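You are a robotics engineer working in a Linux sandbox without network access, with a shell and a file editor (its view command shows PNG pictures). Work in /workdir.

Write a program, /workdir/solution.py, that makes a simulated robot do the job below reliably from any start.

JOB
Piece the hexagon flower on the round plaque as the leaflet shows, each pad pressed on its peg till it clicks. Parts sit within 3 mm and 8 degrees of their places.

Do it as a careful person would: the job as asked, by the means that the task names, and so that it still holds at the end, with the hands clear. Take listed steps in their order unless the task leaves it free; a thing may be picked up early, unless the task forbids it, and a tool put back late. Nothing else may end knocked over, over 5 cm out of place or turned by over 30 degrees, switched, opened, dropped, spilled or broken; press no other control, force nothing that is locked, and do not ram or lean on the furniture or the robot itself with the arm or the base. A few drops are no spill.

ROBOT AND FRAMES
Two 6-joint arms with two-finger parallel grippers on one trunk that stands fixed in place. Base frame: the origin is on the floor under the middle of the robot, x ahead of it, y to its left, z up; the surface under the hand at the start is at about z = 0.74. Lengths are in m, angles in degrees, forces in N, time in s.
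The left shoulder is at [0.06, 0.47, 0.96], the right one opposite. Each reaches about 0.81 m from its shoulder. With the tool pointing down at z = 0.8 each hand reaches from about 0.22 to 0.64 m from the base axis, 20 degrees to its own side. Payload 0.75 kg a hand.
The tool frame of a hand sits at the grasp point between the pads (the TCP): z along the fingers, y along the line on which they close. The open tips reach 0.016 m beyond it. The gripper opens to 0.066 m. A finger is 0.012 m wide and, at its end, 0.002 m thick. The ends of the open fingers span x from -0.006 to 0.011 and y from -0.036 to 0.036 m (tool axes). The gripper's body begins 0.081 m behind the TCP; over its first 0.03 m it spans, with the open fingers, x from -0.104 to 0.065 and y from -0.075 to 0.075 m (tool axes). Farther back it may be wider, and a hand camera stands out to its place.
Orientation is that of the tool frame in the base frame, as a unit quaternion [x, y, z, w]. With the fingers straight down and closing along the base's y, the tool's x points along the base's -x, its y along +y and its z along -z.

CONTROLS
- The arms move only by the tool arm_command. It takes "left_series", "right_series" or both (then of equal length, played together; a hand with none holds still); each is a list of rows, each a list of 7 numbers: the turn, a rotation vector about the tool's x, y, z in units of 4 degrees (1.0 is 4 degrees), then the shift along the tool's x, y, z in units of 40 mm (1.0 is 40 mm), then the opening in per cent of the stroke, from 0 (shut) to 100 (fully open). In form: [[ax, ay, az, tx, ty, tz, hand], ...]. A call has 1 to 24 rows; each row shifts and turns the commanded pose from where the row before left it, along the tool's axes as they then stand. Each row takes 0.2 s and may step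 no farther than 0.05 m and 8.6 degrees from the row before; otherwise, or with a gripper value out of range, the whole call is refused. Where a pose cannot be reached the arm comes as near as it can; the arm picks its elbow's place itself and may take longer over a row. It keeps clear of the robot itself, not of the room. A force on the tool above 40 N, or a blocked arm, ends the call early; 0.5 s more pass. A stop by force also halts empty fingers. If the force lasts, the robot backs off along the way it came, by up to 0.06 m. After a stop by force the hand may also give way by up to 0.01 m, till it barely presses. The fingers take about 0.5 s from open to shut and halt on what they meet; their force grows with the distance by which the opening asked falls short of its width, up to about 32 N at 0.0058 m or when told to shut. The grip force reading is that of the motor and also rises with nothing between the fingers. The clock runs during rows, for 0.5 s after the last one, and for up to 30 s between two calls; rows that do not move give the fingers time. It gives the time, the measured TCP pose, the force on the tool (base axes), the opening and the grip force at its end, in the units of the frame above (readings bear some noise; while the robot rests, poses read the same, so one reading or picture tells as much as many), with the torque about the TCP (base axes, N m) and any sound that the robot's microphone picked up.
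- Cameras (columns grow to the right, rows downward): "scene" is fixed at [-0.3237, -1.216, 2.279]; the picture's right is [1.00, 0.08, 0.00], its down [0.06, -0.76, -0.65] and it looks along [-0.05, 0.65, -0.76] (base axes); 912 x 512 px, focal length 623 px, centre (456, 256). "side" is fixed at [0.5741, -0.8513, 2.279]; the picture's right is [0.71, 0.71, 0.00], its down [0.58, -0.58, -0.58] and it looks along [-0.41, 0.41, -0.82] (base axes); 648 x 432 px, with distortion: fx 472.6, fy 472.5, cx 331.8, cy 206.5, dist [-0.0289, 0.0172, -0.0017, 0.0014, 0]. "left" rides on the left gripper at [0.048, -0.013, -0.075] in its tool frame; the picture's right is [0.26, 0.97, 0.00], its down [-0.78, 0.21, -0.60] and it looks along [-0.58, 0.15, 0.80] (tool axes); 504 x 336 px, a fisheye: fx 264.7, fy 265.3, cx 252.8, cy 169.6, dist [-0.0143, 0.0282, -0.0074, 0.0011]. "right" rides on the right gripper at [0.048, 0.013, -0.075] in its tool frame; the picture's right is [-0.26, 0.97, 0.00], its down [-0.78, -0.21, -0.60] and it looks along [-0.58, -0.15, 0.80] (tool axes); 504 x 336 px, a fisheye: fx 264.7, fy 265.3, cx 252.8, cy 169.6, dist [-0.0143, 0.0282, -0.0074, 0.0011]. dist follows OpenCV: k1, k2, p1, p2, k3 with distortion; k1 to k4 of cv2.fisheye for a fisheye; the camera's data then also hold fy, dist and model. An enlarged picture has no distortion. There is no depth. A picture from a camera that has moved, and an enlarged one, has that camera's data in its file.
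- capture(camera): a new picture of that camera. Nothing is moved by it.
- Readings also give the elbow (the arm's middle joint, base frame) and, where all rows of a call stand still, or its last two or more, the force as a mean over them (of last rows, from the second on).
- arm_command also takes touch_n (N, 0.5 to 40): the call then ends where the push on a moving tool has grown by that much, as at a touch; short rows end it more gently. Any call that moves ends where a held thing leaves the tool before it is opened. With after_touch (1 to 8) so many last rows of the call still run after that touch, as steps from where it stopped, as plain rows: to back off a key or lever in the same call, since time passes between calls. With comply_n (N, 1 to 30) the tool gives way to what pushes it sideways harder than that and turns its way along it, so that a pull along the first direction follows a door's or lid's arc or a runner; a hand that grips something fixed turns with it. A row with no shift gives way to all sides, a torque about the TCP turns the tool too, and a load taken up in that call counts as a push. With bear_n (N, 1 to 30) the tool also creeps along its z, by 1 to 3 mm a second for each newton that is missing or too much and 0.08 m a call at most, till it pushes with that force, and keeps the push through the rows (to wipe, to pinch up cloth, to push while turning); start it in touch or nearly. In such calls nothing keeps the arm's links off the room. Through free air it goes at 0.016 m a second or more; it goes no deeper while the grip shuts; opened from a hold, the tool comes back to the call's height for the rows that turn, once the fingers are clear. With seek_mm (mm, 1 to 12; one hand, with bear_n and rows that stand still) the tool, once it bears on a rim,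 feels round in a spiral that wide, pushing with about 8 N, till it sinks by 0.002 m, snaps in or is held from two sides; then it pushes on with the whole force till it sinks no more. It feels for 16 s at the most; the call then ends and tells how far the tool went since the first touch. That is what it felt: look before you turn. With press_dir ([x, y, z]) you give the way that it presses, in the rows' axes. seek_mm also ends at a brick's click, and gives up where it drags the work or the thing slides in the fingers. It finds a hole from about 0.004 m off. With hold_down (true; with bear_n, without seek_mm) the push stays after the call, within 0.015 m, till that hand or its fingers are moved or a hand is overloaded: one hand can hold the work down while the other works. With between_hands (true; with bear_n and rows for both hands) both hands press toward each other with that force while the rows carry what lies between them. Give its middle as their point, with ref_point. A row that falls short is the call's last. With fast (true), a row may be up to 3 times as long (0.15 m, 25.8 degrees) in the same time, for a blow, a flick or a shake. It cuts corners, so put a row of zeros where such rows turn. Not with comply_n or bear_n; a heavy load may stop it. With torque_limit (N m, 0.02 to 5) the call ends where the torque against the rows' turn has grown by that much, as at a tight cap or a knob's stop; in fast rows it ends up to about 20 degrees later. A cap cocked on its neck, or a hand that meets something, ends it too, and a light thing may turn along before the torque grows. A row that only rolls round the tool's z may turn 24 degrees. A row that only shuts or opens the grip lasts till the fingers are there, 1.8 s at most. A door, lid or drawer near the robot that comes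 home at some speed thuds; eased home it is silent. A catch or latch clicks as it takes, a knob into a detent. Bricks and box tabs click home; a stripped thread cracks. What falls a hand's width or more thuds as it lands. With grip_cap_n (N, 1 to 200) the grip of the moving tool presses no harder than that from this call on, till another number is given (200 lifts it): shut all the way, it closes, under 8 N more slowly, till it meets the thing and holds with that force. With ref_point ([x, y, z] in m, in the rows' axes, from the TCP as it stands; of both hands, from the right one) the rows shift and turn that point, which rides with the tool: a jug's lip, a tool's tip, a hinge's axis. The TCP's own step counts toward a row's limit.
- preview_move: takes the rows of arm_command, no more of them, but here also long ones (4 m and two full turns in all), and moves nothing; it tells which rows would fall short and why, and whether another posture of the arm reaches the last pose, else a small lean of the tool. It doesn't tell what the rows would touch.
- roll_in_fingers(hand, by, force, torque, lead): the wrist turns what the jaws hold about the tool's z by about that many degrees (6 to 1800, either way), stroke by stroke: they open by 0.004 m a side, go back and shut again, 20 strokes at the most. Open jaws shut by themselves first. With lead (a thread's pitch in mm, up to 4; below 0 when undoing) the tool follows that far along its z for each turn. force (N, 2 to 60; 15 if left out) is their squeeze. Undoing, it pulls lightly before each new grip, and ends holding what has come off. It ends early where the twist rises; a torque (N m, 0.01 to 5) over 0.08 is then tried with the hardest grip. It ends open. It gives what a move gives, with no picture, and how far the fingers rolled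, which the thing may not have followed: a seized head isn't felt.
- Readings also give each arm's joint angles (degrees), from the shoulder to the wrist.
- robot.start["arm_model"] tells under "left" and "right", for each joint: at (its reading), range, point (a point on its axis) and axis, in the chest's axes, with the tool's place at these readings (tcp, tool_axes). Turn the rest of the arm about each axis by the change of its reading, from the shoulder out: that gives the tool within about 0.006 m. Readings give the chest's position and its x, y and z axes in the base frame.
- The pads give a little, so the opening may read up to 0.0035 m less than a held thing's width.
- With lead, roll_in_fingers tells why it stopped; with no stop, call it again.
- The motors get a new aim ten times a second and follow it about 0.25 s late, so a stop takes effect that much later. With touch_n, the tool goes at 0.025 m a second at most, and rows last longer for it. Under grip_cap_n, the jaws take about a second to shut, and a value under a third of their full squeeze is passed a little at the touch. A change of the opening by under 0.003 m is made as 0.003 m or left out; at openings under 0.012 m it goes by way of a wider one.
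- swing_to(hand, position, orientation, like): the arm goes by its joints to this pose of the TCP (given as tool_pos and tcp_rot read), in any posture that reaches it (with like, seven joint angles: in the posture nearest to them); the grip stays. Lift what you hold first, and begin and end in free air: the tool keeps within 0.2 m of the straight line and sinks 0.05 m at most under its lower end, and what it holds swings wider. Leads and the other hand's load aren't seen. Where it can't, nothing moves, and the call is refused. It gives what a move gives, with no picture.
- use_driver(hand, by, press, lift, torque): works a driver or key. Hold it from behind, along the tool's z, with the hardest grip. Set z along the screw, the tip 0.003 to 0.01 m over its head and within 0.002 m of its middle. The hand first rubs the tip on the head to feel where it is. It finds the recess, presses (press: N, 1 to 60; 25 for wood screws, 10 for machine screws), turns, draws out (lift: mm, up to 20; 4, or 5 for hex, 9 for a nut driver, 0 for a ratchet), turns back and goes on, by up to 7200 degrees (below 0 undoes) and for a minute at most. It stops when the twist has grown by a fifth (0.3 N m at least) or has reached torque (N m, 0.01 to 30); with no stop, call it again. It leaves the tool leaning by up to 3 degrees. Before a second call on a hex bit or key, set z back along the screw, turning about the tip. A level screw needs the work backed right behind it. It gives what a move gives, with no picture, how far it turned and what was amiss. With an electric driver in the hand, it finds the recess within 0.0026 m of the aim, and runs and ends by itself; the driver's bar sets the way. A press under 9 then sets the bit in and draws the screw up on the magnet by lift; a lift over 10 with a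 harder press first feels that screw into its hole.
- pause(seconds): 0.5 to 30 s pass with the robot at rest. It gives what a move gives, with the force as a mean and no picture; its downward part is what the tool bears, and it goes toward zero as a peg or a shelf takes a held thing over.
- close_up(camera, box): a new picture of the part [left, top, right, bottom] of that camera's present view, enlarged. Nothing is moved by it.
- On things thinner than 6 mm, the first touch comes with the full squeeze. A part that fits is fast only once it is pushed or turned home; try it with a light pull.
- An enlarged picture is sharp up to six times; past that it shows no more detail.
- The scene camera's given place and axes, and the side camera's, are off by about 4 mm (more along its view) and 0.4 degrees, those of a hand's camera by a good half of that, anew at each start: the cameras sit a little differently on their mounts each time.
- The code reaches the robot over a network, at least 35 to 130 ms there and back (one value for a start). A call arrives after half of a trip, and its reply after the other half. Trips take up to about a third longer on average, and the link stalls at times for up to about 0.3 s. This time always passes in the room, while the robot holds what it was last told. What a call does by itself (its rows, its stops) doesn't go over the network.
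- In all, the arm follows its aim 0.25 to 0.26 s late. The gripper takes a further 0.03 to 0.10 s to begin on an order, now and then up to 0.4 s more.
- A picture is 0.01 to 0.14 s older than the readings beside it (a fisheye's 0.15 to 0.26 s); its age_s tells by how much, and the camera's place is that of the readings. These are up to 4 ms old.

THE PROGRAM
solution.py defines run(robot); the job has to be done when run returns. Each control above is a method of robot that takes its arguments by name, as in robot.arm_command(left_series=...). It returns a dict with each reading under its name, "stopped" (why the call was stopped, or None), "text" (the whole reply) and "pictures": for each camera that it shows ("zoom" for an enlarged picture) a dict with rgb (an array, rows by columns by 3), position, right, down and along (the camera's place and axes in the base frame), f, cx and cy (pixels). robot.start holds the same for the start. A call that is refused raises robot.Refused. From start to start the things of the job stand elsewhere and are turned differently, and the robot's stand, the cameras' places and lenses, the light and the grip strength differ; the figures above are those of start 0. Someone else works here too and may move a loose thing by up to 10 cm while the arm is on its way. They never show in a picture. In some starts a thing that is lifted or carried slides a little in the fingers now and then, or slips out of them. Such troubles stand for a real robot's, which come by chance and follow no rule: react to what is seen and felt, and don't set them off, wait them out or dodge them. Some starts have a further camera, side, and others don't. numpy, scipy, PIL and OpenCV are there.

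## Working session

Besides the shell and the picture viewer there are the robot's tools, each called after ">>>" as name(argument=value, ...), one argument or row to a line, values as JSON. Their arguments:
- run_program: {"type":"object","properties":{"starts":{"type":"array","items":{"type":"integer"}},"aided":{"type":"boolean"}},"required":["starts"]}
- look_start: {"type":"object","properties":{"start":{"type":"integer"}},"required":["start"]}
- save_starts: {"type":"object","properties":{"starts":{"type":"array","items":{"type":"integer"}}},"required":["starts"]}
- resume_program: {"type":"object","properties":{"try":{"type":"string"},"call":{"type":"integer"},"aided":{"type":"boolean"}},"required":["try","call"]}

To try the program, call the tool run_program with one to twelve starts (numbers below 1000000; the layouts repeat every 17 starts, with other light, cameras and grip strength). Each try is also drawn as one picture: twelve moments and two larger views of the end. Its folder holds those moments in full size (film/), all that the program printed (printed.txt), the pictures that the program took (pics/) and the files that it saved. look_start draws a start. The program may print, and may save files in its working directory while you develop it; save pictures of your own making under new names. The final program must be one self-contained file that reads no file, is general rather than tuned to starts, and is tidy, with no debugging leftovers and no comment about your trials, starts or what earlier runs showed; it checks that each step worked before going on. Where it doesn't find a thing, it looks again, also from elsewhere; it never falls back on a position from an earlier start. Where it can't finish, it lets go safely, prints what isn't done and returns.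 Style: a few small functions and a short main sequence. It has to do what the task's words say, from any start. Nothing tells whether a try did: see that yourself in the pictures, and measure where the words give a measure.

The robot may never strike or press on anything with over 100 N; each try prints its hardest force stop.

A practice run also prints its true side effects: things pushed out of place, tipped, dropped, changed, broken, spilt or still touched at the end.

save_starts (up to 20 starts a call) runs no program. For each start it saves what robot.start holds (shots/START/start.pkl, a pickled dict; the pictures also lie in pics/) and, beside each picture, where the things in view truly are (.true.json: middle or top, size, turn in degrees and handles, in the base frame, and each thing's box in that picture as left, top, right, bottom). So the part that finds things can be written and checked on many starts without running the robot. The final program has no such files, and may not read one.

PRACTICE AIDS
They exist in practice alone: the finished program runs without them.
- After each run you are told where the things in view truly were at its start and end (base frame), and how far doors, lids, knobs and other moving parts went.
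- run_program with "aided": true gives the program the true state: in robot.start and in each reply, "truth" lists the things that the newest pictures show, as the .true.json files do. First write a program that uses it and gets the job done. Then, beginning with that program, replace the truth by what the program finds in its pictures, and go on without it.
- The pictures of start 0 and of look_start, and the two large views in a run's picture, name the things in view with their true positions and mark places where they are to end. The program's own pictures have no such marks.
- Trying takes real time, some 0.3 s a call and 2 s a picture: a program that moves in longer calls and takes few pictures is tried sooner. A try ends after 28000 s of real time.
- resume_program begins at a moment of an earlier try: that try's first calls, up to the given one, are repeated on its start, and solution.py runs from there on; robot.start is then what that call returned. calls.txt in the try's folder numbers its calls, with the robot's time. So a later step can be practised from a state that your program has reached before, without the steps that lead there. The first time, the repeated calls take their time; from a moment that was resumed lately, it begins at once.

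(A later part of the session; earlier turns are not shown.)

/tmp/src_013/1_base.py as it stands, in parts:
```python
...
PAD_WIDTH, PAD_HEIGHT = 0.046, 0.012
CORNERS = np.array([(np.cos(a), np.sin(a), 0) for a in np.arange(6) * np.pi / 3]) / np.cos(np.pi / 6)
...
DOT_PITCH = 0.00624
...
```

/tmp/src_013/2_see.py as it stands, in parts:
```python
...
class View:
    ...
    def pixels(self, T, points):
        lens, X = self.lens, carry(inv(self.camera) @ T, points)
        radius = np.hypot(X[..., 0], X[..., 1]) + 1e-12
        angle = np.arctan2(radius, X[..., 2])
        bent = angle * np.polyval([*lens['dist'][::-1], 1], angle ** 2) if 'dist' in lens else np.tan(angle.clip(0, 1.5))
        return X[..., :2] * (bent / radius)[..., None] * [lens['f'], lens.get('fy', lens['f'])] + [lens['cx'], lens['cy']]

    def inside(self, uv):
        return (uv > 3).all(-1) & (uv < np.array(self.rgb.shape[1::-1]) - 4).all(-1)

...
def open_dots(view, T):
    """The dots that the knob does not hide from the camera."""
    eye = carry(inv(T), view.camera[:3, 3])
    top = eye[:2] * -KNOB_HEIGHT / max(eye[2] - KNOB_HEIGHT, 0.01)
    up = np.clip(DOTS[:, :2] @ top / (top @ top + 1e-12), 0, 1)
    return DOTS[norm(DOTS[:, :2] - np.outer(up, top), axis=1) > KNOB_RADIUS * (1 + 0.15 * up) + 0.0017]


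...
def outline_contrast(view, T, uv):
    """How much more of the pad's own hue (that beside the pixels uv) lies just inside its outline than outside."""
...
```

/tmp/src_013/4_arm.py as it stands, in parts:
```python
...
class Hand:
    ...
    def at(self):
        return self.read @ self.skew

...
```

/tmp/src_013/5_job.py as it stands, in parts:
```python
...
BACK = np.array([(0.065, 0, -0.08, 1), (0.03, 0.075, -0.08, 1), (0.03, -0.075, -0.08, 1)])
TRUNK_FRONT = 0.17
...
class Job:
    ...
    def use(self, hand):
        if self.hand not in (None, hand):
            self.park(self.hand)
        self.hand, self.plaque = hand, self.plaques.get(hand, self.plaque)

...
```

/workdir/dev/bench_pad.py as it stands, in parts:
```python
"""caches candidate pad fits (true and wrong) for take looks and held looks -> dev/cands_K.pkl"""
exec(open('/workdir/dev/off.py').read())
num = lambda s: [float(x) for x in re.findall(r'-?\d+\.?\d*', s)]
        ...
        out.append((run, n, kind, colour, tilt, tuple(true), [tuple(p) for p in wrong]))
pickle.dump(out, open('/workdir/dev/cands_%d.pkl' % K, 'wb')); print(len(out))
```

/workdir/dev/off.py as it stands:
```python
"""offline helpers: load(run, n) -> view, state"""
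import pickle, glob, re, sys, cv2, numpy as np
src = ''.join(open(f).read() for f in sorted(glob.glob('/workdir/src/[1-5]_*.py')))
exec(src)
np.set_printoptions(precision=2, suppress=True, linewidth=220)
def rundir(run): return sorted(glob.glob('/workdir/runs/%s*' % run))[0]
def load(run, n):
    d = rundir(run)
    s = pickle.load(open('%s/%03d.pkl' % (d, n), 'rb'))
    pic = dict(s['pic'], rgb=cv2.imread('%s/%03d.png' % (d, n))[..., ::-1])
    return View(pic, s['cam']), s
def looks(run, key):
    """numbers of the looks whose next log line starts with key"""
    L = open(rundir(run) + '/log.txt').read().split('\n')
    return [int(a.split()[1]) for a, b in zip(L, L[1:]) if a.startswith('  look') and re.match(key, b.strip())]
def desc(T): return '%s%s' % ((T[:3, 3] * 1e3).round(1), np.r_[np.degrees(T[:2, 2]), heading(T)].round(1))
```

>>> run_program(
  starts=[0,5],
)

```text
start 0: the program ran to its end; ended at 28 s after 292 calls; force stops 0; side effects: none; picture: runs/014_start0/film.png
truly, at the start (base frame, m): round plaque middle [0.359, 0.126, 0.751], turned -86.0 degrees; hexagon pad middle [0.224, 0.347, 0.761], turned -85.0 degrees; hexagon pad middle [0.322, -0.082, 0.761], turned -87.0 degrees; hexagon pad middle [0.399, 0.522, 0.761], turned -139.0 degrees; hexagon pad middle [0.22, -0.08, 0.761], turned -140.0 degrees; hexagon pad middle [0.456, -0.141, 0.761], turned 107.0 degrees; hexagon pad middle [0.283, 0.526, 0.761], turned -21.0 degrees; hexagon pad middle [0.371, 0.433, 0.761], turned -85.0 degrees; hexagon pad middle [0.481, 0.393, 0.761], turned 169.0 degrees; hexagon pad middle [0.218, 0.421, 0.761], turned -85.0 degrees; hexagon pad middle [0.329, -0.229, 0.761], turned -87.0 degrees; hexagon pad middle [0.212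, 0.495, 0.761], turned -85.0 degrees; hexagon pad middle [0.497, -0.239, 0.761], turned -98.0 degrees; hexagon pad middle [0.249, -0.159, 0.761], turned -87.0 degrees; hexagon pad middle [0.487, -0.06, 0.761], turned 95.0 degrees; hexagon pad middle [0.407, 0.322, 0.76], turned -108.0 degrees
truly, at the end (base frame, m): round plaque middle [0.359, 0.126, 0.751], turned -86.0 degrees; hexagon pad middle [0.224, 0.347, 0.761], turned -85.0 degrees; hexagon pad middle [0.322, -0.082, 0.761], turned -87.0 degrees; hexagon pad middle [0.399, 0.522, 0.761], turned -139.0 degrees; hexagon pad middle [0.22, -0.08, 0.761], turned -140.0 degrees; hexagon pad middle [0.456, -0.141, 0.761], turned 107.0 degrees; hexagon pad middle [0.283, 0.526, 0.761], turned -21.0 degrees; hexagon pad middle [0.371, 0.433, 0.761], turned -85.0 degrees; hexagon pad middle [0.481, 0.393, 0.761], turned 169.0 degrees; hexagon pad middle [0.218, 0.421, 0.761], turned -85.0 degrees; hexagon pad middle [0.329, -0.229, 0.761], turned -87.0 degrees; hexagon pad middle [0.212, 0.495, 0.761], turned -85.0 degrees; hexagon pad middle [0.497, -0.239, 0.761], turned -98.0 degrees; hexagon pad middle [0.249, -0.159, 0.761], turned -87.0 degrees; hexagon pad middle [0.487, -0.06, 0.761], turned 95.0 degrees; hexagon pad middle [0.407, 0.322, 0.76], turned -108.0 degrees
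left hand would fall short: row 1, 2, 16, 17, 18, 19, 20, 21, 22, 23 (row 1: the arm is stretched; short by 0.015 m and 2.0 degrees; no clear posture reaches the last pose from here)
left hand would fall short: row 1, 2, 3, 4, 5, 6, 7, 8, 9, 10, 11, 12, 13, 14, 15, 16, 17, 18, 19, 20, 21, 22, 23 (row 1: the arm is stretched; short by 0.015 m and 2.0 degrees; no clear posture reaches the last pose from here)

start 5: the program ran to its end; ended at 39 s after 292 calls; force stops 0; side effects: none; picture: runs/014_start5/film.png
truly, at the start (base frame, m): round plaque middle [0.334, 0.055, 0.751], turned 7.0 degrees; hexagon pad middle [0.233, 0.264, 0.761], turned -92.0 degrees; hexagon pad middle [0.311, -0.176, 0.761], turned -90.0 degrees; hexagon pad middle [0.451, 0.438, 0.761], turned -140.0 degrees; hexagon pad middle [0.233, -0.149, 0.761], turned -3.0 degrees; hexagon pad middle [0.477, -0.289, 0.761], turned 52.0 degrees; hexagon pad middle [0.308, 0.397, 0.761], turned 93.0 degrees; hexagon pad middle [0.389, 0.334, 0.761], turned -92.0 degrees; hexagon pad middle [0.492, 0.293, 0.761], turned -9.0 degrees; hexagon pad middle [0.235, 0.338, 0.761], turned -92.0 degrees; hexagon pad middle [0.311, -0.324, 0.761], turned -90.0 degrees; hexagon pad middle [0.233, 0.42, 0.761], turned -38.0 degrees; hexagon pad middle [0.388, -0.324, 0.761], turned -90.0 degrees; hexagon pad middle [0.21, -0.241, 0.761], turned -78.0 degrees; hexagon pad middle [0.404, -0.207, 0.761], turned 156.0 degrees; hexagon pad middle [0.387, 0.26, 0.761], turned -92.0 degrees
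truly, at the end (base frame, m): round plaque middle [0.334, 0.055, 0.751], turned 7.0 degrees; hexagon pad middle [0.233, 0.264, 0.761], turned -92.0 degrees; hexagon pad middle [0.311, -0.176, 0.761], turned -90.0 degrees; hexagon pad middle [0.451, 0.438, 0.761], turned -140.0 degrees; hexagon pad middle [0.233, -0.149, 0.761], turned -3.0 degrees; hexagon pad middle [0.477, -0.289, 0.761], turned 52.0 degrees; hexagon pad middle [0.308, 0.397, 0.761], turned 93.0 degrees; hexagon pad middle [0.389, 0.334, 0.761], turned -92.0 degrees; hexagon pad middle [0.492, 0.293, 0.761], turned -9.0 degrees; hexagon pad middle [0.235, 0.338, 0.761], turned -92.0 degrees; hexagon pad middle [0.311, -0.324, 0.761], turned -90.0 degrees; hexagon pad middle [0.233, 0.42, 0.761], turned -38.0 degrees; hexagon pad middle [0.388, -0.324, 0.761], turned -90.0 degrees; hexagon pad middle [0.21, -0.241, 0.761], turned -78.0 degrees; hexagon pad middle [0.404, -0.207, 0.761], turned 156.0 degrees; hexagon pad middle [0.387, 0.26, 0.761], turned -92.0 degrees
left hand would fall short: row 1, 2, 16, 17, 18, 19, 20, 21, 22, 23 (row 1: joint 2 at its end (1 is at the shoulder); short by 0.014 m and 1.0 degrees; no clear posture reaches the last pose from here)
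left hand would fall short: row 1, 2, 3, 4, 5, 6, 7, 8, 9, 10, 11, 12, 13, 14, 15, 16, 17, 18, 19, 20, 21, 22, 23 (row 1: joint 2 at its end (1 is at the shoulder); short by 0.014 m and 1.0 degrees; no clear posture reaches the last pose from here)
```

```bash
cd /workdir; cat > /tmp/b.py <<'EOF'
import pickle,re,numpy as np
for run in ('014_start0','014_start5'):
    out=pickle.load(open('runs/%s/body.pkl'%run,'rb'))
    print(run)
    last=None
    for side,y,tilt,turn,Ts,text in out:
        m=re.search(r'fall short: row ([\d, ]+) \((.*)',text)
        rows=[int(x) for x in m[1].split(',')] if m else []
        # trailing run of failing rows
        k=24
        while k-1 in rows: k-=1
        x=0.32-0.008*(k-1-2) # last ok row (k-1) -> index k-1-2 (rows 1-based: row1 = raised, row2 = Ts[0])
        why=re.search(r'row \d+: ([^;]*)',m[2])[1] if m else ''
        if (side,y,tilt)!=last: print('\n%5s y=%5.2f tilt %3d:'%(side,y,tilt),end=' '); last=(side,y,tilt)
        print('%4s%s'%('%d'%(1000*x) if k>2 else '--', 'b' if 'body' in why else ' ' if not why else '?'),end=' ')
    print()
EOF
python3 /tmp/b.py
```

```text
014_start0

 left y=-0.08 tilt -10:  216?  232?   --?   --?   --?   --?  200?  216?  232? 
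 left y=-0.08 tilt   0:  208?  224?  240?  232?  240?  232?  208?  224?  240? 
 left y=-0.08 tilt  10:  200?  216?  232?  232?  240?  240?  248?  232?   --? 
 left y=-0.08 tilt  20:  184?  208?  224?  240?  256?  256?  264?  248?   --? 
 left y= 0.10 tilt -10:  216b  240b  248b  240b  232b  216b  200b  224b  232b 
 left y= 0.10 tilt   0:  208b  232b  240b  240b  240b  224b  208b  232b  240b 
 left y= 0.10 tilt  10:  192b  224b  232b  248b  248b  248b  248b  240b  248b 
 left y= 0.10 tilt  20:  184b  216b  232b  248b  256b  256b  264b  248b  256b 
 left y= 0.25 tilt -10:  224b  248b  248b  240b  224b  200b  208b  232b  240b 
 left y= 0.25 tilt   0:  216b  240b  240b  240b  232b  232b  216b  240b  240b 
 left y= 0.25 tilt  10:  208b  232b  240b  248b  240b  248b  240b  248b  248b 
 left y= 0.25 tilt  20:  200b  224b  240b  256b  256b  264b  256b  256b  256b 
 left y= 0.45 tilt -10:  248b  248b  232b  224b  216b  216b  232b  248b  256b 
 left y= 0.45 tilt   0:  240b  240b  240b  232b  232b  224b  240b  240b  240b 
 left y= 0.45 tilt  10:  232b  248b  256b  248b  256b  240b  248b  248b  232b 
 left y= 0.45 tilt  20:  224b  248b  256b  256b  264b  248b  256b  256b  232b 
right y=-0.08 tilt -10:  232?  216?  200?  224?   --?   --?   --?  232?  216? 
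right y=-0.08 tilt   0:  240?  224?  208?  232?  240?  240?  240?  224?  208? 
right y=-0.08 tilt  10:   --?  232?  240?  240?  248?  240?  232?  216?  200? 
right y=-0.08 tilt  20:   --?  248?  264?  256?  248?  240?  232?  208?  184? 
right y= 0.10 tilt -10:  240b  224b  200b  216b  232b  240b  248b  240b  216b 
right y= 0.10 tilt   0:  240b  232b  208b  224b  240b  240b  240b  232b  208b 
right y= 0.10 tilt  10:  248b  240b  240b  240b  248b  240b  240b  224b  200b 
right y= 0.10 tilt  20:  256b  248b  264b  264b  256b  256b  232b  216b  192b 
right y= 0.25 tilt -10:  240b  232b  216b  208b  232b  240b  240b  240b  232b 
right y= 0.25 tilt   0:  240b  240b  224b  216b  232b  240b  240b  240b  224b 
right y= 0.25 tilt  10:  240b  240b  240b  248b  240b  240b  240b  232b  216b 
right y= 0.25 tilt  20:  256b  256b  256b  264b  256b  256b  248b  224b  208b 
right y= 0.45 tilt -10:  256b  248b  232b  216b  216b  224b  240b  256b  256b 
right y= 0.45 tilt   0:  248b  248b  248b  224b  232b  232b  240b  248b  248b 
right y= 0.45 tilt  10:  240b  256b  256b  240b  256b  248b  256b  248b  232b 
right y= 0.45 tilt  20:  232b  256b  264b  256b   --?  256b  264b  248b  232b 
014_start5

 left y=-0.08 tilt -10:  216?  232?   --?   --?   --?   --?  200?  216?  232? 
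 left y=-0.08 tilt   0:  208?  224?  240?  240?  240?  232?  208?  224?  240? 
 left y=-0.08 tilt  10:  200?  216?  232?  232?  248?  240?  248?  232?   --? 
 left y=-0.08 tilt  20:  184?  208?  232?  248?  256?  256?  264?  248?   --? 
 left y= 0.10 tilt -10:  216b  240b  240b  240b  232b  216b  200b  224b  240b 
 left y= 0.10 tilt   0:  208b  232b  240b  240b  240b  224b  208b  232b  240b 
 left y= 0.10 tilt  10:  200b  224b  240b  240b  248b  248b  248b  240b  240b 
 left y= 0.10 tilt  20:  192b  216b  232b  256b  256b  264b  264b  248b  264b 
 left y= 0.25 tilt -10:  232b  248b  256b  240b  224b  208b  216b  232b  240b 
 left y= 0.25 tilt   0:  216b  240b  240b  240b  232b  216b  224b  240b  240b 
 left y= 0.25 tilt  10:  208b  232b  240b  248b  240b  248b  240b  248b  248b 
 left y= 0.25 tilt  20:  200b  224b  240b  256b  256b  264b  256b  256b  256b 
 left y= 0.45 tilt -10:  256b  256b  232b  224b  216b  216b  232b  248b  256b 
 left y= 0.45 tilt   0:  240b  240b  240b  232b  232b  224b  240b  240b  248b 
 left y= 0.45 tilt  10:  232b  248b  256b  248b  256b  240b  256b  256b  232b 
 left y= 0.45 tilt  20:  232b  248b  256b  256b  264b  248b  256b  256b  232b 
right y=-0.08 tilt -10:  232?  216?  200?   --?   --?   --?   --?  232?  216? 
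right y=-0.08 tilt   0:  240?  224?  208?  232?  240?  240?  240?  224?  208? 
right y=-0.08 tilt  10:   --?  232?  248?  240?  248?  240?  232?  216?  200? 
right y=-0.08 tilt  20:   --?  248?  264?  256?  248?  240?  232?  208?  184? 
right y= 0.10 tilt -10:  240b  224b  200b  216b  232b  240b  248b  240b  216b 
right y= 0.10 tilt   0:  240b  232b  208b  224b  240b  240b  240b  232b  208b 
right y= 0.10 tilt  10:  248b  240b  248b  248b  248b  240b  240b  224b  200b 
right y= 0.10 tilt  20:  264b  248b  264b  264b  256b  256b  232b  216b  192b 
right y= 0.25 tilt -10:  240b  232b  216b  208b  224b  240b  256b  248b  232b 
right y= 0.25 tilt   0:  240b  240b  224b  216b  232b  240b  240b  240b  216b 
right y= 0.25 tilt  10:  248b  248b  240b  248b  240b  240b  240b  232b  216b 
right y= 0.25 tilt  20:  256b  256b  256b  264b  256b  256b  240b  224b  200b 
right y= 0.45 tilt -10:  256b  248b  232b  216b  216b  224b  240b  256b  256b 
right y= 0.45 tilt   0:  248b  248b  248b  224b  232b  232b  240b  240b  248b 
right y= 0.45 tilt  10:  232b  256b  256b  240b  256b  248b  256b  248b  232b 
right y= 0.45 tilt  20:  232b  256b  264b  256b   --?  256b  264b  248b  232b 
```

```bash
cd /workdir; cat > /tmp/b2.py <<'EOF'
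exec(open('/workdir/dev/off.py').read())
data=[]
for run in ('014_start0','014_start5'):
    out=pickle.load(open('runs/%s/body.pkl'%run,'rb'))
    for side,y,tilt,turn,Ts,text in out:
        m=re.search(r'fall short: row ([\d, ]+) \((.*)',text)
        rows=[int(x) for x in m[1].split(',')] if m else []
        k=24
        while k-1 in rows: k-=1
        if k<=3 or y<0: continue
        T=Ts[k-3]; data.append((side,y,tilt,T,T[0,3]-0.004))
pickle.dump(data,open('/tmp/body.pkl','wb'))
import matplotlib; matplotlib.use('Agg'); import matplotlib.pyplot as plt
f,ax=plt.subplots(2,2,figsize=(13,9))
for a,t in zip(ax.ravel(),(-10,0,10,20)):
    for side,mk in (('left','o'),('right','x')):
        for y,c in ((0.1,'r'),(0.25,'g'),(0.45,'b')):
            D=[(np.degrees(np.arctan2(-T[0,1],-T[0,0])),L*1000) for s,yy,tt,T,L in data if s==side and yy==y and tt==t]
            a.plot(*np.array(D).T,mk,color=c)
    D=np.array([(np.degrees(np.arctan2(-T[0,1],-T[0,0])),1000*(TRUNK_FRONT-((T@BACK.T)[0].min()-T[0,3]))) for s,yy,tt,T,L in data if tt==t]); a.plot(*D.T,'k.')
    a.set_title('tilt %d'%t); a.grid()
plt.tight_layout(); plt.savefig('v/a.png',dpi=80)
EOF
python3 /tmp/b2.py
```

```text
Traceback (most recent call last):
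  File "/tmp/b2.py", line 13, in <module>
    import matplotlib; matplotlib.use('Agg'); import matplotlib.pyplot as plt
    ^^^^^^^^^^^^^^^^^
ModuleNotFoundError: No module named 'matplotlib'
```

View /workdir/v/a.png

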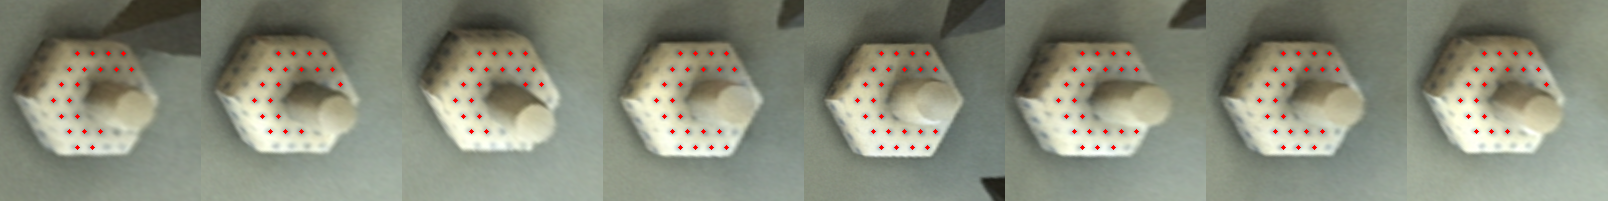

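```bash
cd /workdir; cat > /tmp/b3.py <<'EOF'
exec(open('/workdir/dev/off.py').read())
data=pickle.load(open('/tmp/body.pkl','rb'))
az=lambda T: np.degrees(np.arctan2(-T[0,1],-T[0,0]))
for t in (-10,0,10,20):
    print('tilt',t)
    for a in range(-180,180,15):
        D=[(L*1000,1000*(TRUNK_FRONT-((T@BACK.T)[0].min()-T[0,3]))) for s,y,tt,T,L in data if tt==t and abs((az(T)-a+180)%360-180)<7.5]
        if D: D=np.array(D); print('  %4d: %d..%d (%d) n=%d'%(a,D[:,0].min(),D[:,0].max(),D[:,1].mean(),len(D)),end='')
    print()
# fit hull
Ts=np.array([d[3] for d in data]); L=np.array([d[4] for d in data]); sides=np.array([1 if d[0]=='left' else -1 for d in data])
def pred(p):
    P=p[1:].reshape(-1,3); P=np.r_[P,P*[1,-1,1]]
    return p[0]+(-Ts[:,0,:3]@P.T).max(1)
for init in ([0.065,0,-0.08, 0.03,0.075,-0.08, -0.04,0.07,-0.08],[0.065,0.02,-0.08, 0.02,0.075,-0.08, -0.02,0.075,-0.08,-0.1,0,-0.1]):
    p0=np.r_[0.17,init]
    r=least_squares(lambda p: np.r_[(pred(p)-L)*1000,100*(p-p0)],p0,loss='soft_l1',f_scale=3)
    e=(pred(r.x)-L)*1000; print(r.x[0], (r.x[1:].reshape(-1,3)*1000).round(0), np.percentile(e,[0,2,10,50,90,98,100]))
EOF
python3 /tmp/b3.py
```

```text
tilt -10
  -180: 212..212 (161) n=4  -165: 220..228 (180) n=2  -150: 236..236 (200) n=2  -135: 244..244 (217) n=2  -120: 236..252 (228) n=6  -105: 244..252 (241) n=2   -90: 236..252 (245) n=6   -75: 236..236 (246) n=4   -60: 228..236 (242) n=8   -45: 220..228 (233) n=4   -30: 212..220 (220) n=8   -15: 196..212 (218) n=4     0: 196..212 (219) n=8    15: 204..212 (218) n=4    30: 212..220 (220) n=8    45: 220..228 (233) n=4    60: 228..236 (242) n=8    75: 236..236 (246) n=4    90: 236..252 (245) n=6   105: 236..252 (241) n=2   120: 244..252 (228) n=6   135: 236..244 (217) n=2   150: 236..236 (200) n=2   165: 228..228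 (180) n=2
tilt 0
  -180: 204..204 (146) n=4  -165: 212..212 (167) n=2  -150: 228..228 (188) n=2  -135: 236..236 (207) n=2  -120: 236..244 (221) n=6  -105: 236..236 (238) n=2   -90: 236..244 (245) n=6   -75: 236..236 (249) n=4   -60: 236..244 (249) n=8   -45: 228..236 (243) n=4   -30: 220..228 (233) n=8   -15: 212..228 (232) n=4     0: 204..228 (234) n=8    15: 212..220 (232) n=4    30: 220..228 (233) n=8    45: 228..236 (243) n=4    60: 236..236 (249) n=8    75: 236..236 (249) n=4    90: 236..244 (245) n=6   105: 236..236 (238) n=2   120: 236..244 (221) n=6   135: 236..236 (207) n=2   150: 228..228 (188) n=2   165: 212..220 (167) n=2
tilt 10
  -180: 188..196 (133) n=4  -165: 204..204 (154) n=2  -150: 220..220 (177) n=2  -135: 228..228 (199) n=2  -120: 228..236 (215) n=6  -105: 236..236 (236) n=2   -90: 236..252 (246) n=6   -75: 236..244 (253) n=4   -60: 244..252 (256) n=8   -45: 236..244 (253) n=4   -30: 236..244 (244) n=8   -15: 236..244 (244) n=4     0: 236..252 (247) n=8    15: 236..244 (244) n=4    30: 236..244 (244) n=8    45: 236..244 (253) n=4    60: 236..252 (256) n=8    75: 236..244 (253) n=4    90: 236..252 (246) n=6   105: 236..236 (236) n=2   120: 228..236 (215) n=6   135: 228..228 (199) n=2   150: 220..220 (177) n=2   165: 212..212 (154) n=2
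tilt 20
  -180: 180..188 (121) n=4  -165: 196..196 (143) n=2  -150: 212..212 (167) n=2  -135: 220..220 (191) n=2  -120: 220..228 (209) n=6  -105: 236..236 (233) n=2   -90: 244..252 (246) n=6   -75: 252..252 (256) n=4   -60: 252..260 (262) n=8   -45: 252..252 (261) n=4   -30: 244..260 (255) n=8   -15: 252..260 (255) n=4     0: 260..260 (258) n=6    15: 252..260 (255) n=4    30: 244..260 (255) n=8    45: 252..252 (261) n=4    60: 252..260 (262) n=8    75: 252..252 (256) n=4    90: 244..252 (246) n=6   105: 236..244 (233) n=2   120: 228..228 (209) n=6   135: 220..220 (191) n=2   150: 212..212 (167) n=2   165: 196..204 (143) n=2
0.18803000124476277 [[  35.   -0. -113.]
 [  14.   51.  -77.]
 [ -12.   52.  -61.]] [-11.09 -10.12  -6.8    0.18   5.19   9.14  19.2 ]
0.18197895848201465 [[  42.   -0. -113.]
 [  17.   56.  -77.]
 [ -16.   57.  -64.]
 [ -21.  -15.  -51.]] [-11.74 -10.78  -7.11   0.32   4.96   9.26  19.81]
```

```bash
cd /workdir
cat > dev/bench_outline.py <<'EOF'
exec(open('/workdir/dev/off.py').read())
C = sum((pickle.load(open('/workdir/dev/cands_%d.pkl' % k, 'rb')) for k in (0, 1)), [])
def between(view, T):
    uv = view.pixels(T, open_dots(view, T) - np.sign(open_dots(view, T)) * [DOT_PITCH / 2, 0, 0]); return uv[view.inside(uv)]
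def hull(view, T, grown):
    corners = np.r_[CORNERS * (PAD_WIDTH / 2 + grown) + [0, 0, grown - 0.0015], CORNERS * (PAD_WIDTH / 2 + grown) - [0, 0, grown + PAD_HEIGHT]]
    return view.pixels(T, corners)
def edge(view, T, g=0.0012, scale=0.15):
    uv = hull(view, T, 0); idx = cv2.convexHull(uv.astype(np.float32), returnPoints=False).ravel()
    a, b = uv[idx], np.roll(uv[idx], -1, 0); L = norm(b - a, axis=1); n = (b - a)[:, ::-1] * [1, -1] / L[:, None]
    px = g * view.lens['f'] / norm(T[:3, 3] - view.camera[:3, 3])
    line = np.linspace(a, b, 14)[1:-1]
    lv = [np.log(cv2.remap(view.rgb, (line + s * px * n).astype(np.float32), None, cv2.INTER_LINEAR, borderMode=cv2.BORDER_REPLICATE) + 20) for s in (1, -1)]
    d = lv[0] - lv[1]
    per = np.tanh(norm(np.median(d, 0), axis=1) / scale)
    return per @ L / L.sum()
rows = []
for run, n, kind, colour, tilt, true, wrong in C:
    v, s = load(run, n); r = []
    for T, _, score in [true] + wrong:
        hue = outline_contrast(v, T, between(v, T))
        r.append([score - 20 * hue, hue, edge(v, T), edge(v, T, 0.0012, 0.3), edge(v, T, 0.0008, 0.15), edge(v, T, 0.0008, 0.3)])
    rows.append((run, n, kind, colour, tilt, np.array(r)))
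pickle.dump(rows, open('/tmp/outl.pkl', 'wb'))
EOF
export OMP_NUM_THREADS=1 OPENBLAS_NUM_THREADS=1; time python3 dev/bench_outline.py
cat > /tmp/o2.py <<'EOF'
import pickle, numpy as np
np.set_printoptions(precision=2, suppress=True, linewidth=200)
rows=pickle.load(open('/tmp/outl.pkl','rb'))
for kind in ('pad','held'):
  for col in ('white','other'):
    R=[r[5] for r in rows if r[2]==kind and (r[3]=='white')==(col=='white')]
    tr=np.array([r[0] for r in R]); wr=np.concatenate([r[1:] for r in R])
    print(kind,col,len(tr),len(wr)); print(' true p2',np.percentile(tr,2,0),'p50',np.percentile(tr,50,0)); print(' wrong p50',np.percentile(wr,50,0),'p98',np.percentile(wr,98,0))
    for name,w in dict(old=[1,20,0,0,0,0],e1=[1,20,20,0,0,0],e2=[1,20,0,20,0,0],e3=[1,20,0,0,20,0],e4=[1,20,0,0,0,20],only=[1,0,0,0,0,30]).items():
        m=np.array([(r[0]@w-(r[1:]@w).max()) for r in R if len(r)>1]); print('   ',name,'margin',np.percentile(m,[0,2,10,50]),'true',np.percentile(tr@w,[0,2,10,50]),'wrong',np.percentile(wr@w,[50,98,100]))
EOF
python3 /tmp/o2.py
```

```text
pad white 157 1161
 true p2 [12.81 -0.04  0.89  0.74  0.81  0.63] p50 [19.56  0.47  0.99  0.92  0.97  0.86]
 wrong p50 [6.72 0.15 0.67 0.5  0.57 0.43] p98 [11.77  0.26  0.82  0.65  0.72  0.56]
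    old margin [-1.38  3.48  5.98 16.39] true [10.71 14.25 18.98 28.63] wrong [ 9.43 16.3  24.35]
    e1 margin [ 3.1   6.48 10.81 21.76] true [30.46 33.35 38.81 47.56] wrong [22.64 31.89 40.68]
    e2 margin [ 3.39  6.68 12.43 23.76] true [29.28 30.97 36.98 46.42] wrong [19.49 28.14 38.26]
    e3 margin [ 1.65  7.71 12.33 23.27] true [30.15 32.5  37.64 47.4 ] wrong [20.68 29.39 39.64]
    e4 margin [ 1.76  7.69 13.25 24.28] true [26.87 29.44 35.07 45.68] wrong [17.86 26.1  36.15]
    only margin [ 5.82  8.88 13.45 23.4 ] true [32.12 34.76 37.36 45.22] wrong [19.63 27.09 34.36]
pad other 87 603
 true p2 [16.21  0.41  0.99  0.92  0.9   0.79] p50 [20.55  0.51  1.    0.98  0.99  0.9 ]
 wrong p50 [6.97 0.18 0.8  0.65 0.71 0.55] p98 [13.02  0.35  0.95  0.8   0.88  0.73]
    old margin [ 4.03  5.56  7.53 17.94] true [24.85 25.53 26.38 30.53] wrong [10.29 20.03 22.61]
    e1 margin [ 6.25  7.98 10.1  21.41] true [44.83 45.52 46.31 50.53] wrong [25.91 37.36 41.06]
    e2 margin [ 7.65  8.39 11.83 23.36] true [44.09 44.8  45.72 50.17] wrong [23.14 34.78 38.86]
    e3 margin [ 7.22  7.87 11.25 22.35] true [43.87 44.41 45.24 50.23] wrong [24.33 35.75 39.62]
    e4 margin [ 7.02  8.09 12.97 24.39] true [41.66 41.99 43.18 48.8 ] wrong [21.51 32.39 36.54]
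    only margin [ 6.98  7.33 12.95 21.22] true [39.92 40.98 42.4  47.44] wrong [23.61 33.52 36.  ]
held white 157 1131
 true p2 [6.08 0.21 0.69 0.58 0.63 0.52] p50 [9.2  0.43 0.85 0.75 0.8  0.71]
 wrong p50 [3.52 0.12 0.59 0.44 0.51 0.36] p98 [7.29 0.21 0.79 0.64 0.71 0.57]
    old margin [0.75 3.56 5.6  9.61] true [10.66 11.69 13.63 18.01] wrong [ 6.07 10.1  12.08]
    e1 margin [ 3.64  5.62  8.49 12.98] true [26.49 28.5  30.73 34.69] wrong [17.86 24.46 27.18]
    e2 margin [ 4.37  7.36 10.12 14.14] true [24.54 25.98 28.68 32.62] wrong [15.07 21.51 23.28]
    e3 margin [ 3.81  6.34  9.13 13.73] true [25.72 27.52 29.36 33.68] wrong [16.11 23.1  25.61]
    e4 margin [ 4.69  7.08 10.38 14.56] true [22.97 24.98 26.89 31.81] wrong [13.47 20.14 21.77]
    only margin [ 1.31  4.16  6.34 11.69] true [21.4  24.08 25.77 30.13] wrong [14.49 22.58 26.01]
held other 105 881
 true p2 [6.42 0.05 0.72 0.65 0.68 0.57] p50 [10.21  0.36  0.85  0.76  0.79  0.7 ]
 wrong p50 [4.63 0.12 0.64 0.49 0.57 0.42] p98 [9.51 0.21 0.85 0.7  0.77 0.62]
    old margin [1.32 2.19 3.82 8.44] true [11.15 11.77 13.81 17.73] wrong [ 7.11 12.02 13.99]
    e1 margin [ 2.37  4.29  5.95 10.96] true [25.17 27.55 30.66 34.55] wrong [20.01 26.68 28.5 ]
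    e2 margin [ 2.95  5.43  8.02 12.38] true [23.27 26.03 28.65 32.84] wrong [17.02 23.62 26.47]
    e3 margin [ 3.48  5.29  7.5  11.91] true [25.23 26.98 29.87 33.5 ] wrong [18.53 24.83 27.19]
    e4 margin [ 4.7   7.17  8.9  12.93] true [23.3  25.35 27.73 31.45] wrong [15.54 21.85 25.28]
    only margin [ 2.89  4.39  6.41 10.39] true [23.76 27.59 28.54 31.21] wrong [17.06 24.98 27.56]
real	0m16.855s
user	0m15.072s
sys	0m0.927s
```

```bash
cd /workdir; cat > /tmp/o3.py <<'EOF'
import pickle, numpy as np
np.set_printoptions(precision=1, suppress=True, linewidth=200)
rows=pickle.load(open('/tmp/outl.pkl','rb'))
for wh,we in ((20,0),(10,20),(15,20),(10,30),(15,30),(20,30),(20,40)):
    w=np.array([1,wh,0,0,0,we]); print('hue',wh,'edge',we)
    for kind in ('pad','held'):
        R=[r[5] for r in rows if r[2]==kind]
        tr=np.array([r[0] for r in R])@w-we*0.6; wr=np.concatenate([r[1:] for r in R])@w-we*0.6
        m=np.array([(r[0]@w-(r[1:]@w).max()) for r in R if len(r)>1]); print('   ',kind,'margin',np.percentile(m,[0,1,3,10,50]),'true',np.percentile(tr,[0,2,10,50]),'wrong',np.percentile(wr,[50,98,99.5,100]))
EOF
python3 /tmp/o3.py
```

```text
hue 20 edge 0
    pad margin [-1.4  2.7  4.2  6.8 16.8] true [10.7 14.6 22.2 29.2] wrong [ 9.7 18.1 21.  24.3]
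    held margin [0.8 1.8 2.9 4.8 9.2] true [10.7 11.7 13.6 17.9] wrong [ 6.5 11.6 12.3 14. ]
hue 10 edge 20
    pad margin [ 3.5  6.   7.9 12.4 21.8] true [15.4 17.9 22.1 30.2] wrong [ 5.6 14.6 19.5 20.8]
    held margin [ 3.8  4.5  5.5  7.3 11.3] true [ 8.7  9.9 12.3 15.6] wrong [ 1.   7.5  8.9 11.6]
hue 15 edge 20
    pad margin [ 2.9  6.3  8.2 12.6 23.3] true [15.4 18.  23.4 32.4] wrong [ 6.4 16.  21.6 22.7]
    held margin [ 4.3  5.6  6.6  8.3 12.6] true [10.1 11.6 13.9 17.7] wrong [ 1.7  8.2  9.6 12.4]
hue 10 edge 30
    pad margin [ 3.9  7.2 10.5 15.1 25.9] true [15.9 19.5 23.2 33.1] wrong [ 4.3 15.  20.2 21.7]
    held margin [ 3.8  4.5  7.   8.7 13.9] true [ 7.7  9.9 12.7 16.6] wrong [-1.1  7.2  8.9 11.2]
hue 15 edge 30
    pad margin [ 2.8  7.6 10.5 15.5 27.5] true [15.3 20.4 25.  35.2] wrong [ 5.1 16.2 22.2 23.6]
    held margin [ 4.2  5.3  8.   9.8 15.2] true [ 9.4 11.5 14.3 18.5] wrong [-0.5  7.9  9.8 12.1]
hue 20 edge 30
    pad margin [ 1.6  8.  10.6 16.  28.7] true [14.7 19.8 26.5 37.5] wrong [ 5.9 17.8 24.2 25.5]
    held margin [ 4.6  6.6  8.8 10.7 16.4] true [10.6 12.9 16.  20.6] wrong [ 0.1  8.8 10.7 12.9]
hue 20 edge 40
    pad margin [ 1.4  8.9 11.8 18.3 32.7] true [14.6 22.6 27.8 40.3] wrong [ 4.5 18.2 24.5 26.9]
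    held margin [ 4.6  5.8 10.2 12.  18.8] true [ 9.8 12.7 16.  21.5] wrong [-2.   8.5 10.5 12.6]
```

```bash
cd /workdir; cat > dev/bench_outline2.py <<'EOF'
exec(open('/workdir/dev/off.py').read())
C = sum((pickle.load(open('/workdir/dev/cands_%d.pkl' % k, 'rb')) for k in (0, 1)), [])
def between(view, T):
    uv = view.pixels(T, open_dots(view, T) - np.sign(open_dots(view, T)) * [DOT_PITCH / 2, 0, 0]); return uv[view.inside(uv)]
def both(view, T, uv, g):
    corners = view.pixels(T, np.concatenate([CORNERS * PAD_WIDTH / 2 - [0, 0, depth] for depth in (0.0015, PAD_HEIGHT)]))
    ends = cv2.convexHull(corners.astype(np.float32))[:, 0]
    sides = np.roll(ends, -1, axis=0) - ends
    lengths = norm(sides, axis=1)
    out = sides[:, ::-1] * [1, -1] / lengths[:, None] * g * view.lens['f'] / norm(T[:3, 3] - view.camera[:3, 3])
    lines = np.linspace(ends, ends + sides, 14)[1:-1]
    inner, outer = (np.log(cv2.remap(view.rgb, at.astype(np.float32), None, cv2.INTER_LINEAR, borderMode=cv2.BORDER_REPLICATE) + 15) for at in (lines - out, lines + out))
    own = np.median(view.hue[tuple(uv.round().astype(int).T[::-1])], axis=0)
    alike = [np.exp(-(norm(l - l.mean(-1, keepdims=True) - own, axis=-1) / (0.06 + 0.4 * norm(own))) ** 2).mean(0) for l in (inner, outer)]
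    return np.array([alike[0] - alike[1], np.tanh(norm(np.median(inner - outer, axis=0), axis=1) / 0.3)]) @ lengths / lengths.sum()
rows = []
for run, n, kind, colour, tilt, true, wrong in C:
    v, s = load(run, n); r = []
    for T, _, score in [true] + wrong:
        uv = between(v, T); hue = outline_contrast(v, T, uv)
        r.append([score - 20 * hue, hue, *both(v, T, uv, 0.0008), *both(v, T, uv, 0.0011), *both(v, T, uv, 0.0015)])
    rows.append((run, n, kind, colour, tilt, np.array(r)))
for k in (2, 4, 6):
  for wh, we in ((15, 30), (20, 30)):
    w = np.zeros(8); w[[0, k, k + 1]] = 1, wh, we; print(k, 'hue', wh, 'edge', we)
    for kind in ('pad', 'held'):
        R = [r[5] for r in rows if r[2] == kind]
        tr = np.array([r[0] for r in R]) @ w - we * 0.6; wr = np.concatenate([r[1:] for r in R]) @ w - we * 0.6
        m = np.array([(r[0] @ w - (r[1:] @ w).max()) for r in R if len(r) > 1]); print('   ', kind, 'margin', np.percentile(m, [0, 1, 3, 10, 50]).round(1), 'true', np.percentile(tr, [0, 2, 10, 50]).round(1), 'wrong', np.percentile(wr, [50, 98, 99.5, 100]).round(1))
EOF
export OMP_NUM_THREADS=1 OPENBLAS_NUM_THREADS=1; time python3 dev/bench_outline2.py
```

```text
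2 hue 15 edge 30
    pad margin [ 3.6  7.8 10.7 16.2 27.5] true [15.6 20.5 24.5 35. ] wrong [ 5.  14.9 21.1 22. ]
    held margin [ 3.9  6.4  7.8 10.  15.7] true [ 9.6 11.  14.8 19.3] wrong [-0.3  8.3  9.6 12.8]
2 hue 20 edge 30
    pad margin [ 2.7  8.3 10.8 17.  29.1] true [15.1 20.8 25.9 37.1] wrong [ 5.7 15.9 22.2 23.7]
    held margin [ 4.8  7.2  8.7 11.2 17. ] true [10.3 12.6 16.4 21.5] wrong [ 0.3  9.2 10.6 13.7]
4 hue 15 edge 30
    pad margin [ 4.4  8.5 10.4 15.4 27.2] true [18.7 22.  28.3 37.6] wrong [ 7.1 18.3 24.4 25.7]
    held margin [ 2.3  6.3  8.1  9.8 15.4] true [10.1 13.  16.9 21.3] wrong [ 1.7 10.5 12.2 14.9]
4 hue 20 edge 30
    pad margin [ 3.2  9.1 11.1 16.4 28.7] true [18.  21.9 29.9 40.2] wrong [ 7.9 19.4 25.9 27.2]
    held margin [ 2.9  7.2  9.  11.1 17.1] true [11.3 14.3 19.  23.6] wrong [ 2.3 11.2 13.  16.1]
6 hue 15 edge 30
    pad margin [ 5.7  7.5 10.1 13.5 26.1] true [21.4 23.6 30.2 39.2] wrong [ 9.2 21.3 27.1 29.1]
    held margin [ 2.5  4.3  7.1  9.9 14.8] true [10.6 14.3 18.7 22.8] wrong [ 3.7 12.5 14.3 16. ]
6 hue 20 edge 30
    pad margin [ 5.   7.8 10.6 14.6 27.8] true [20.5 23.6 31.7 42.6] wrong [10.  22.8 29.5 31. ]
    held margin [ 3.1  5.   8.  10.9 16.4] true [11.7 16.2 20.6 25.2] wrong [ 4.4 13.3 15.4 17.1]
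real	0m18.508s
user	0m16.871s
sys	0m0.826s
```

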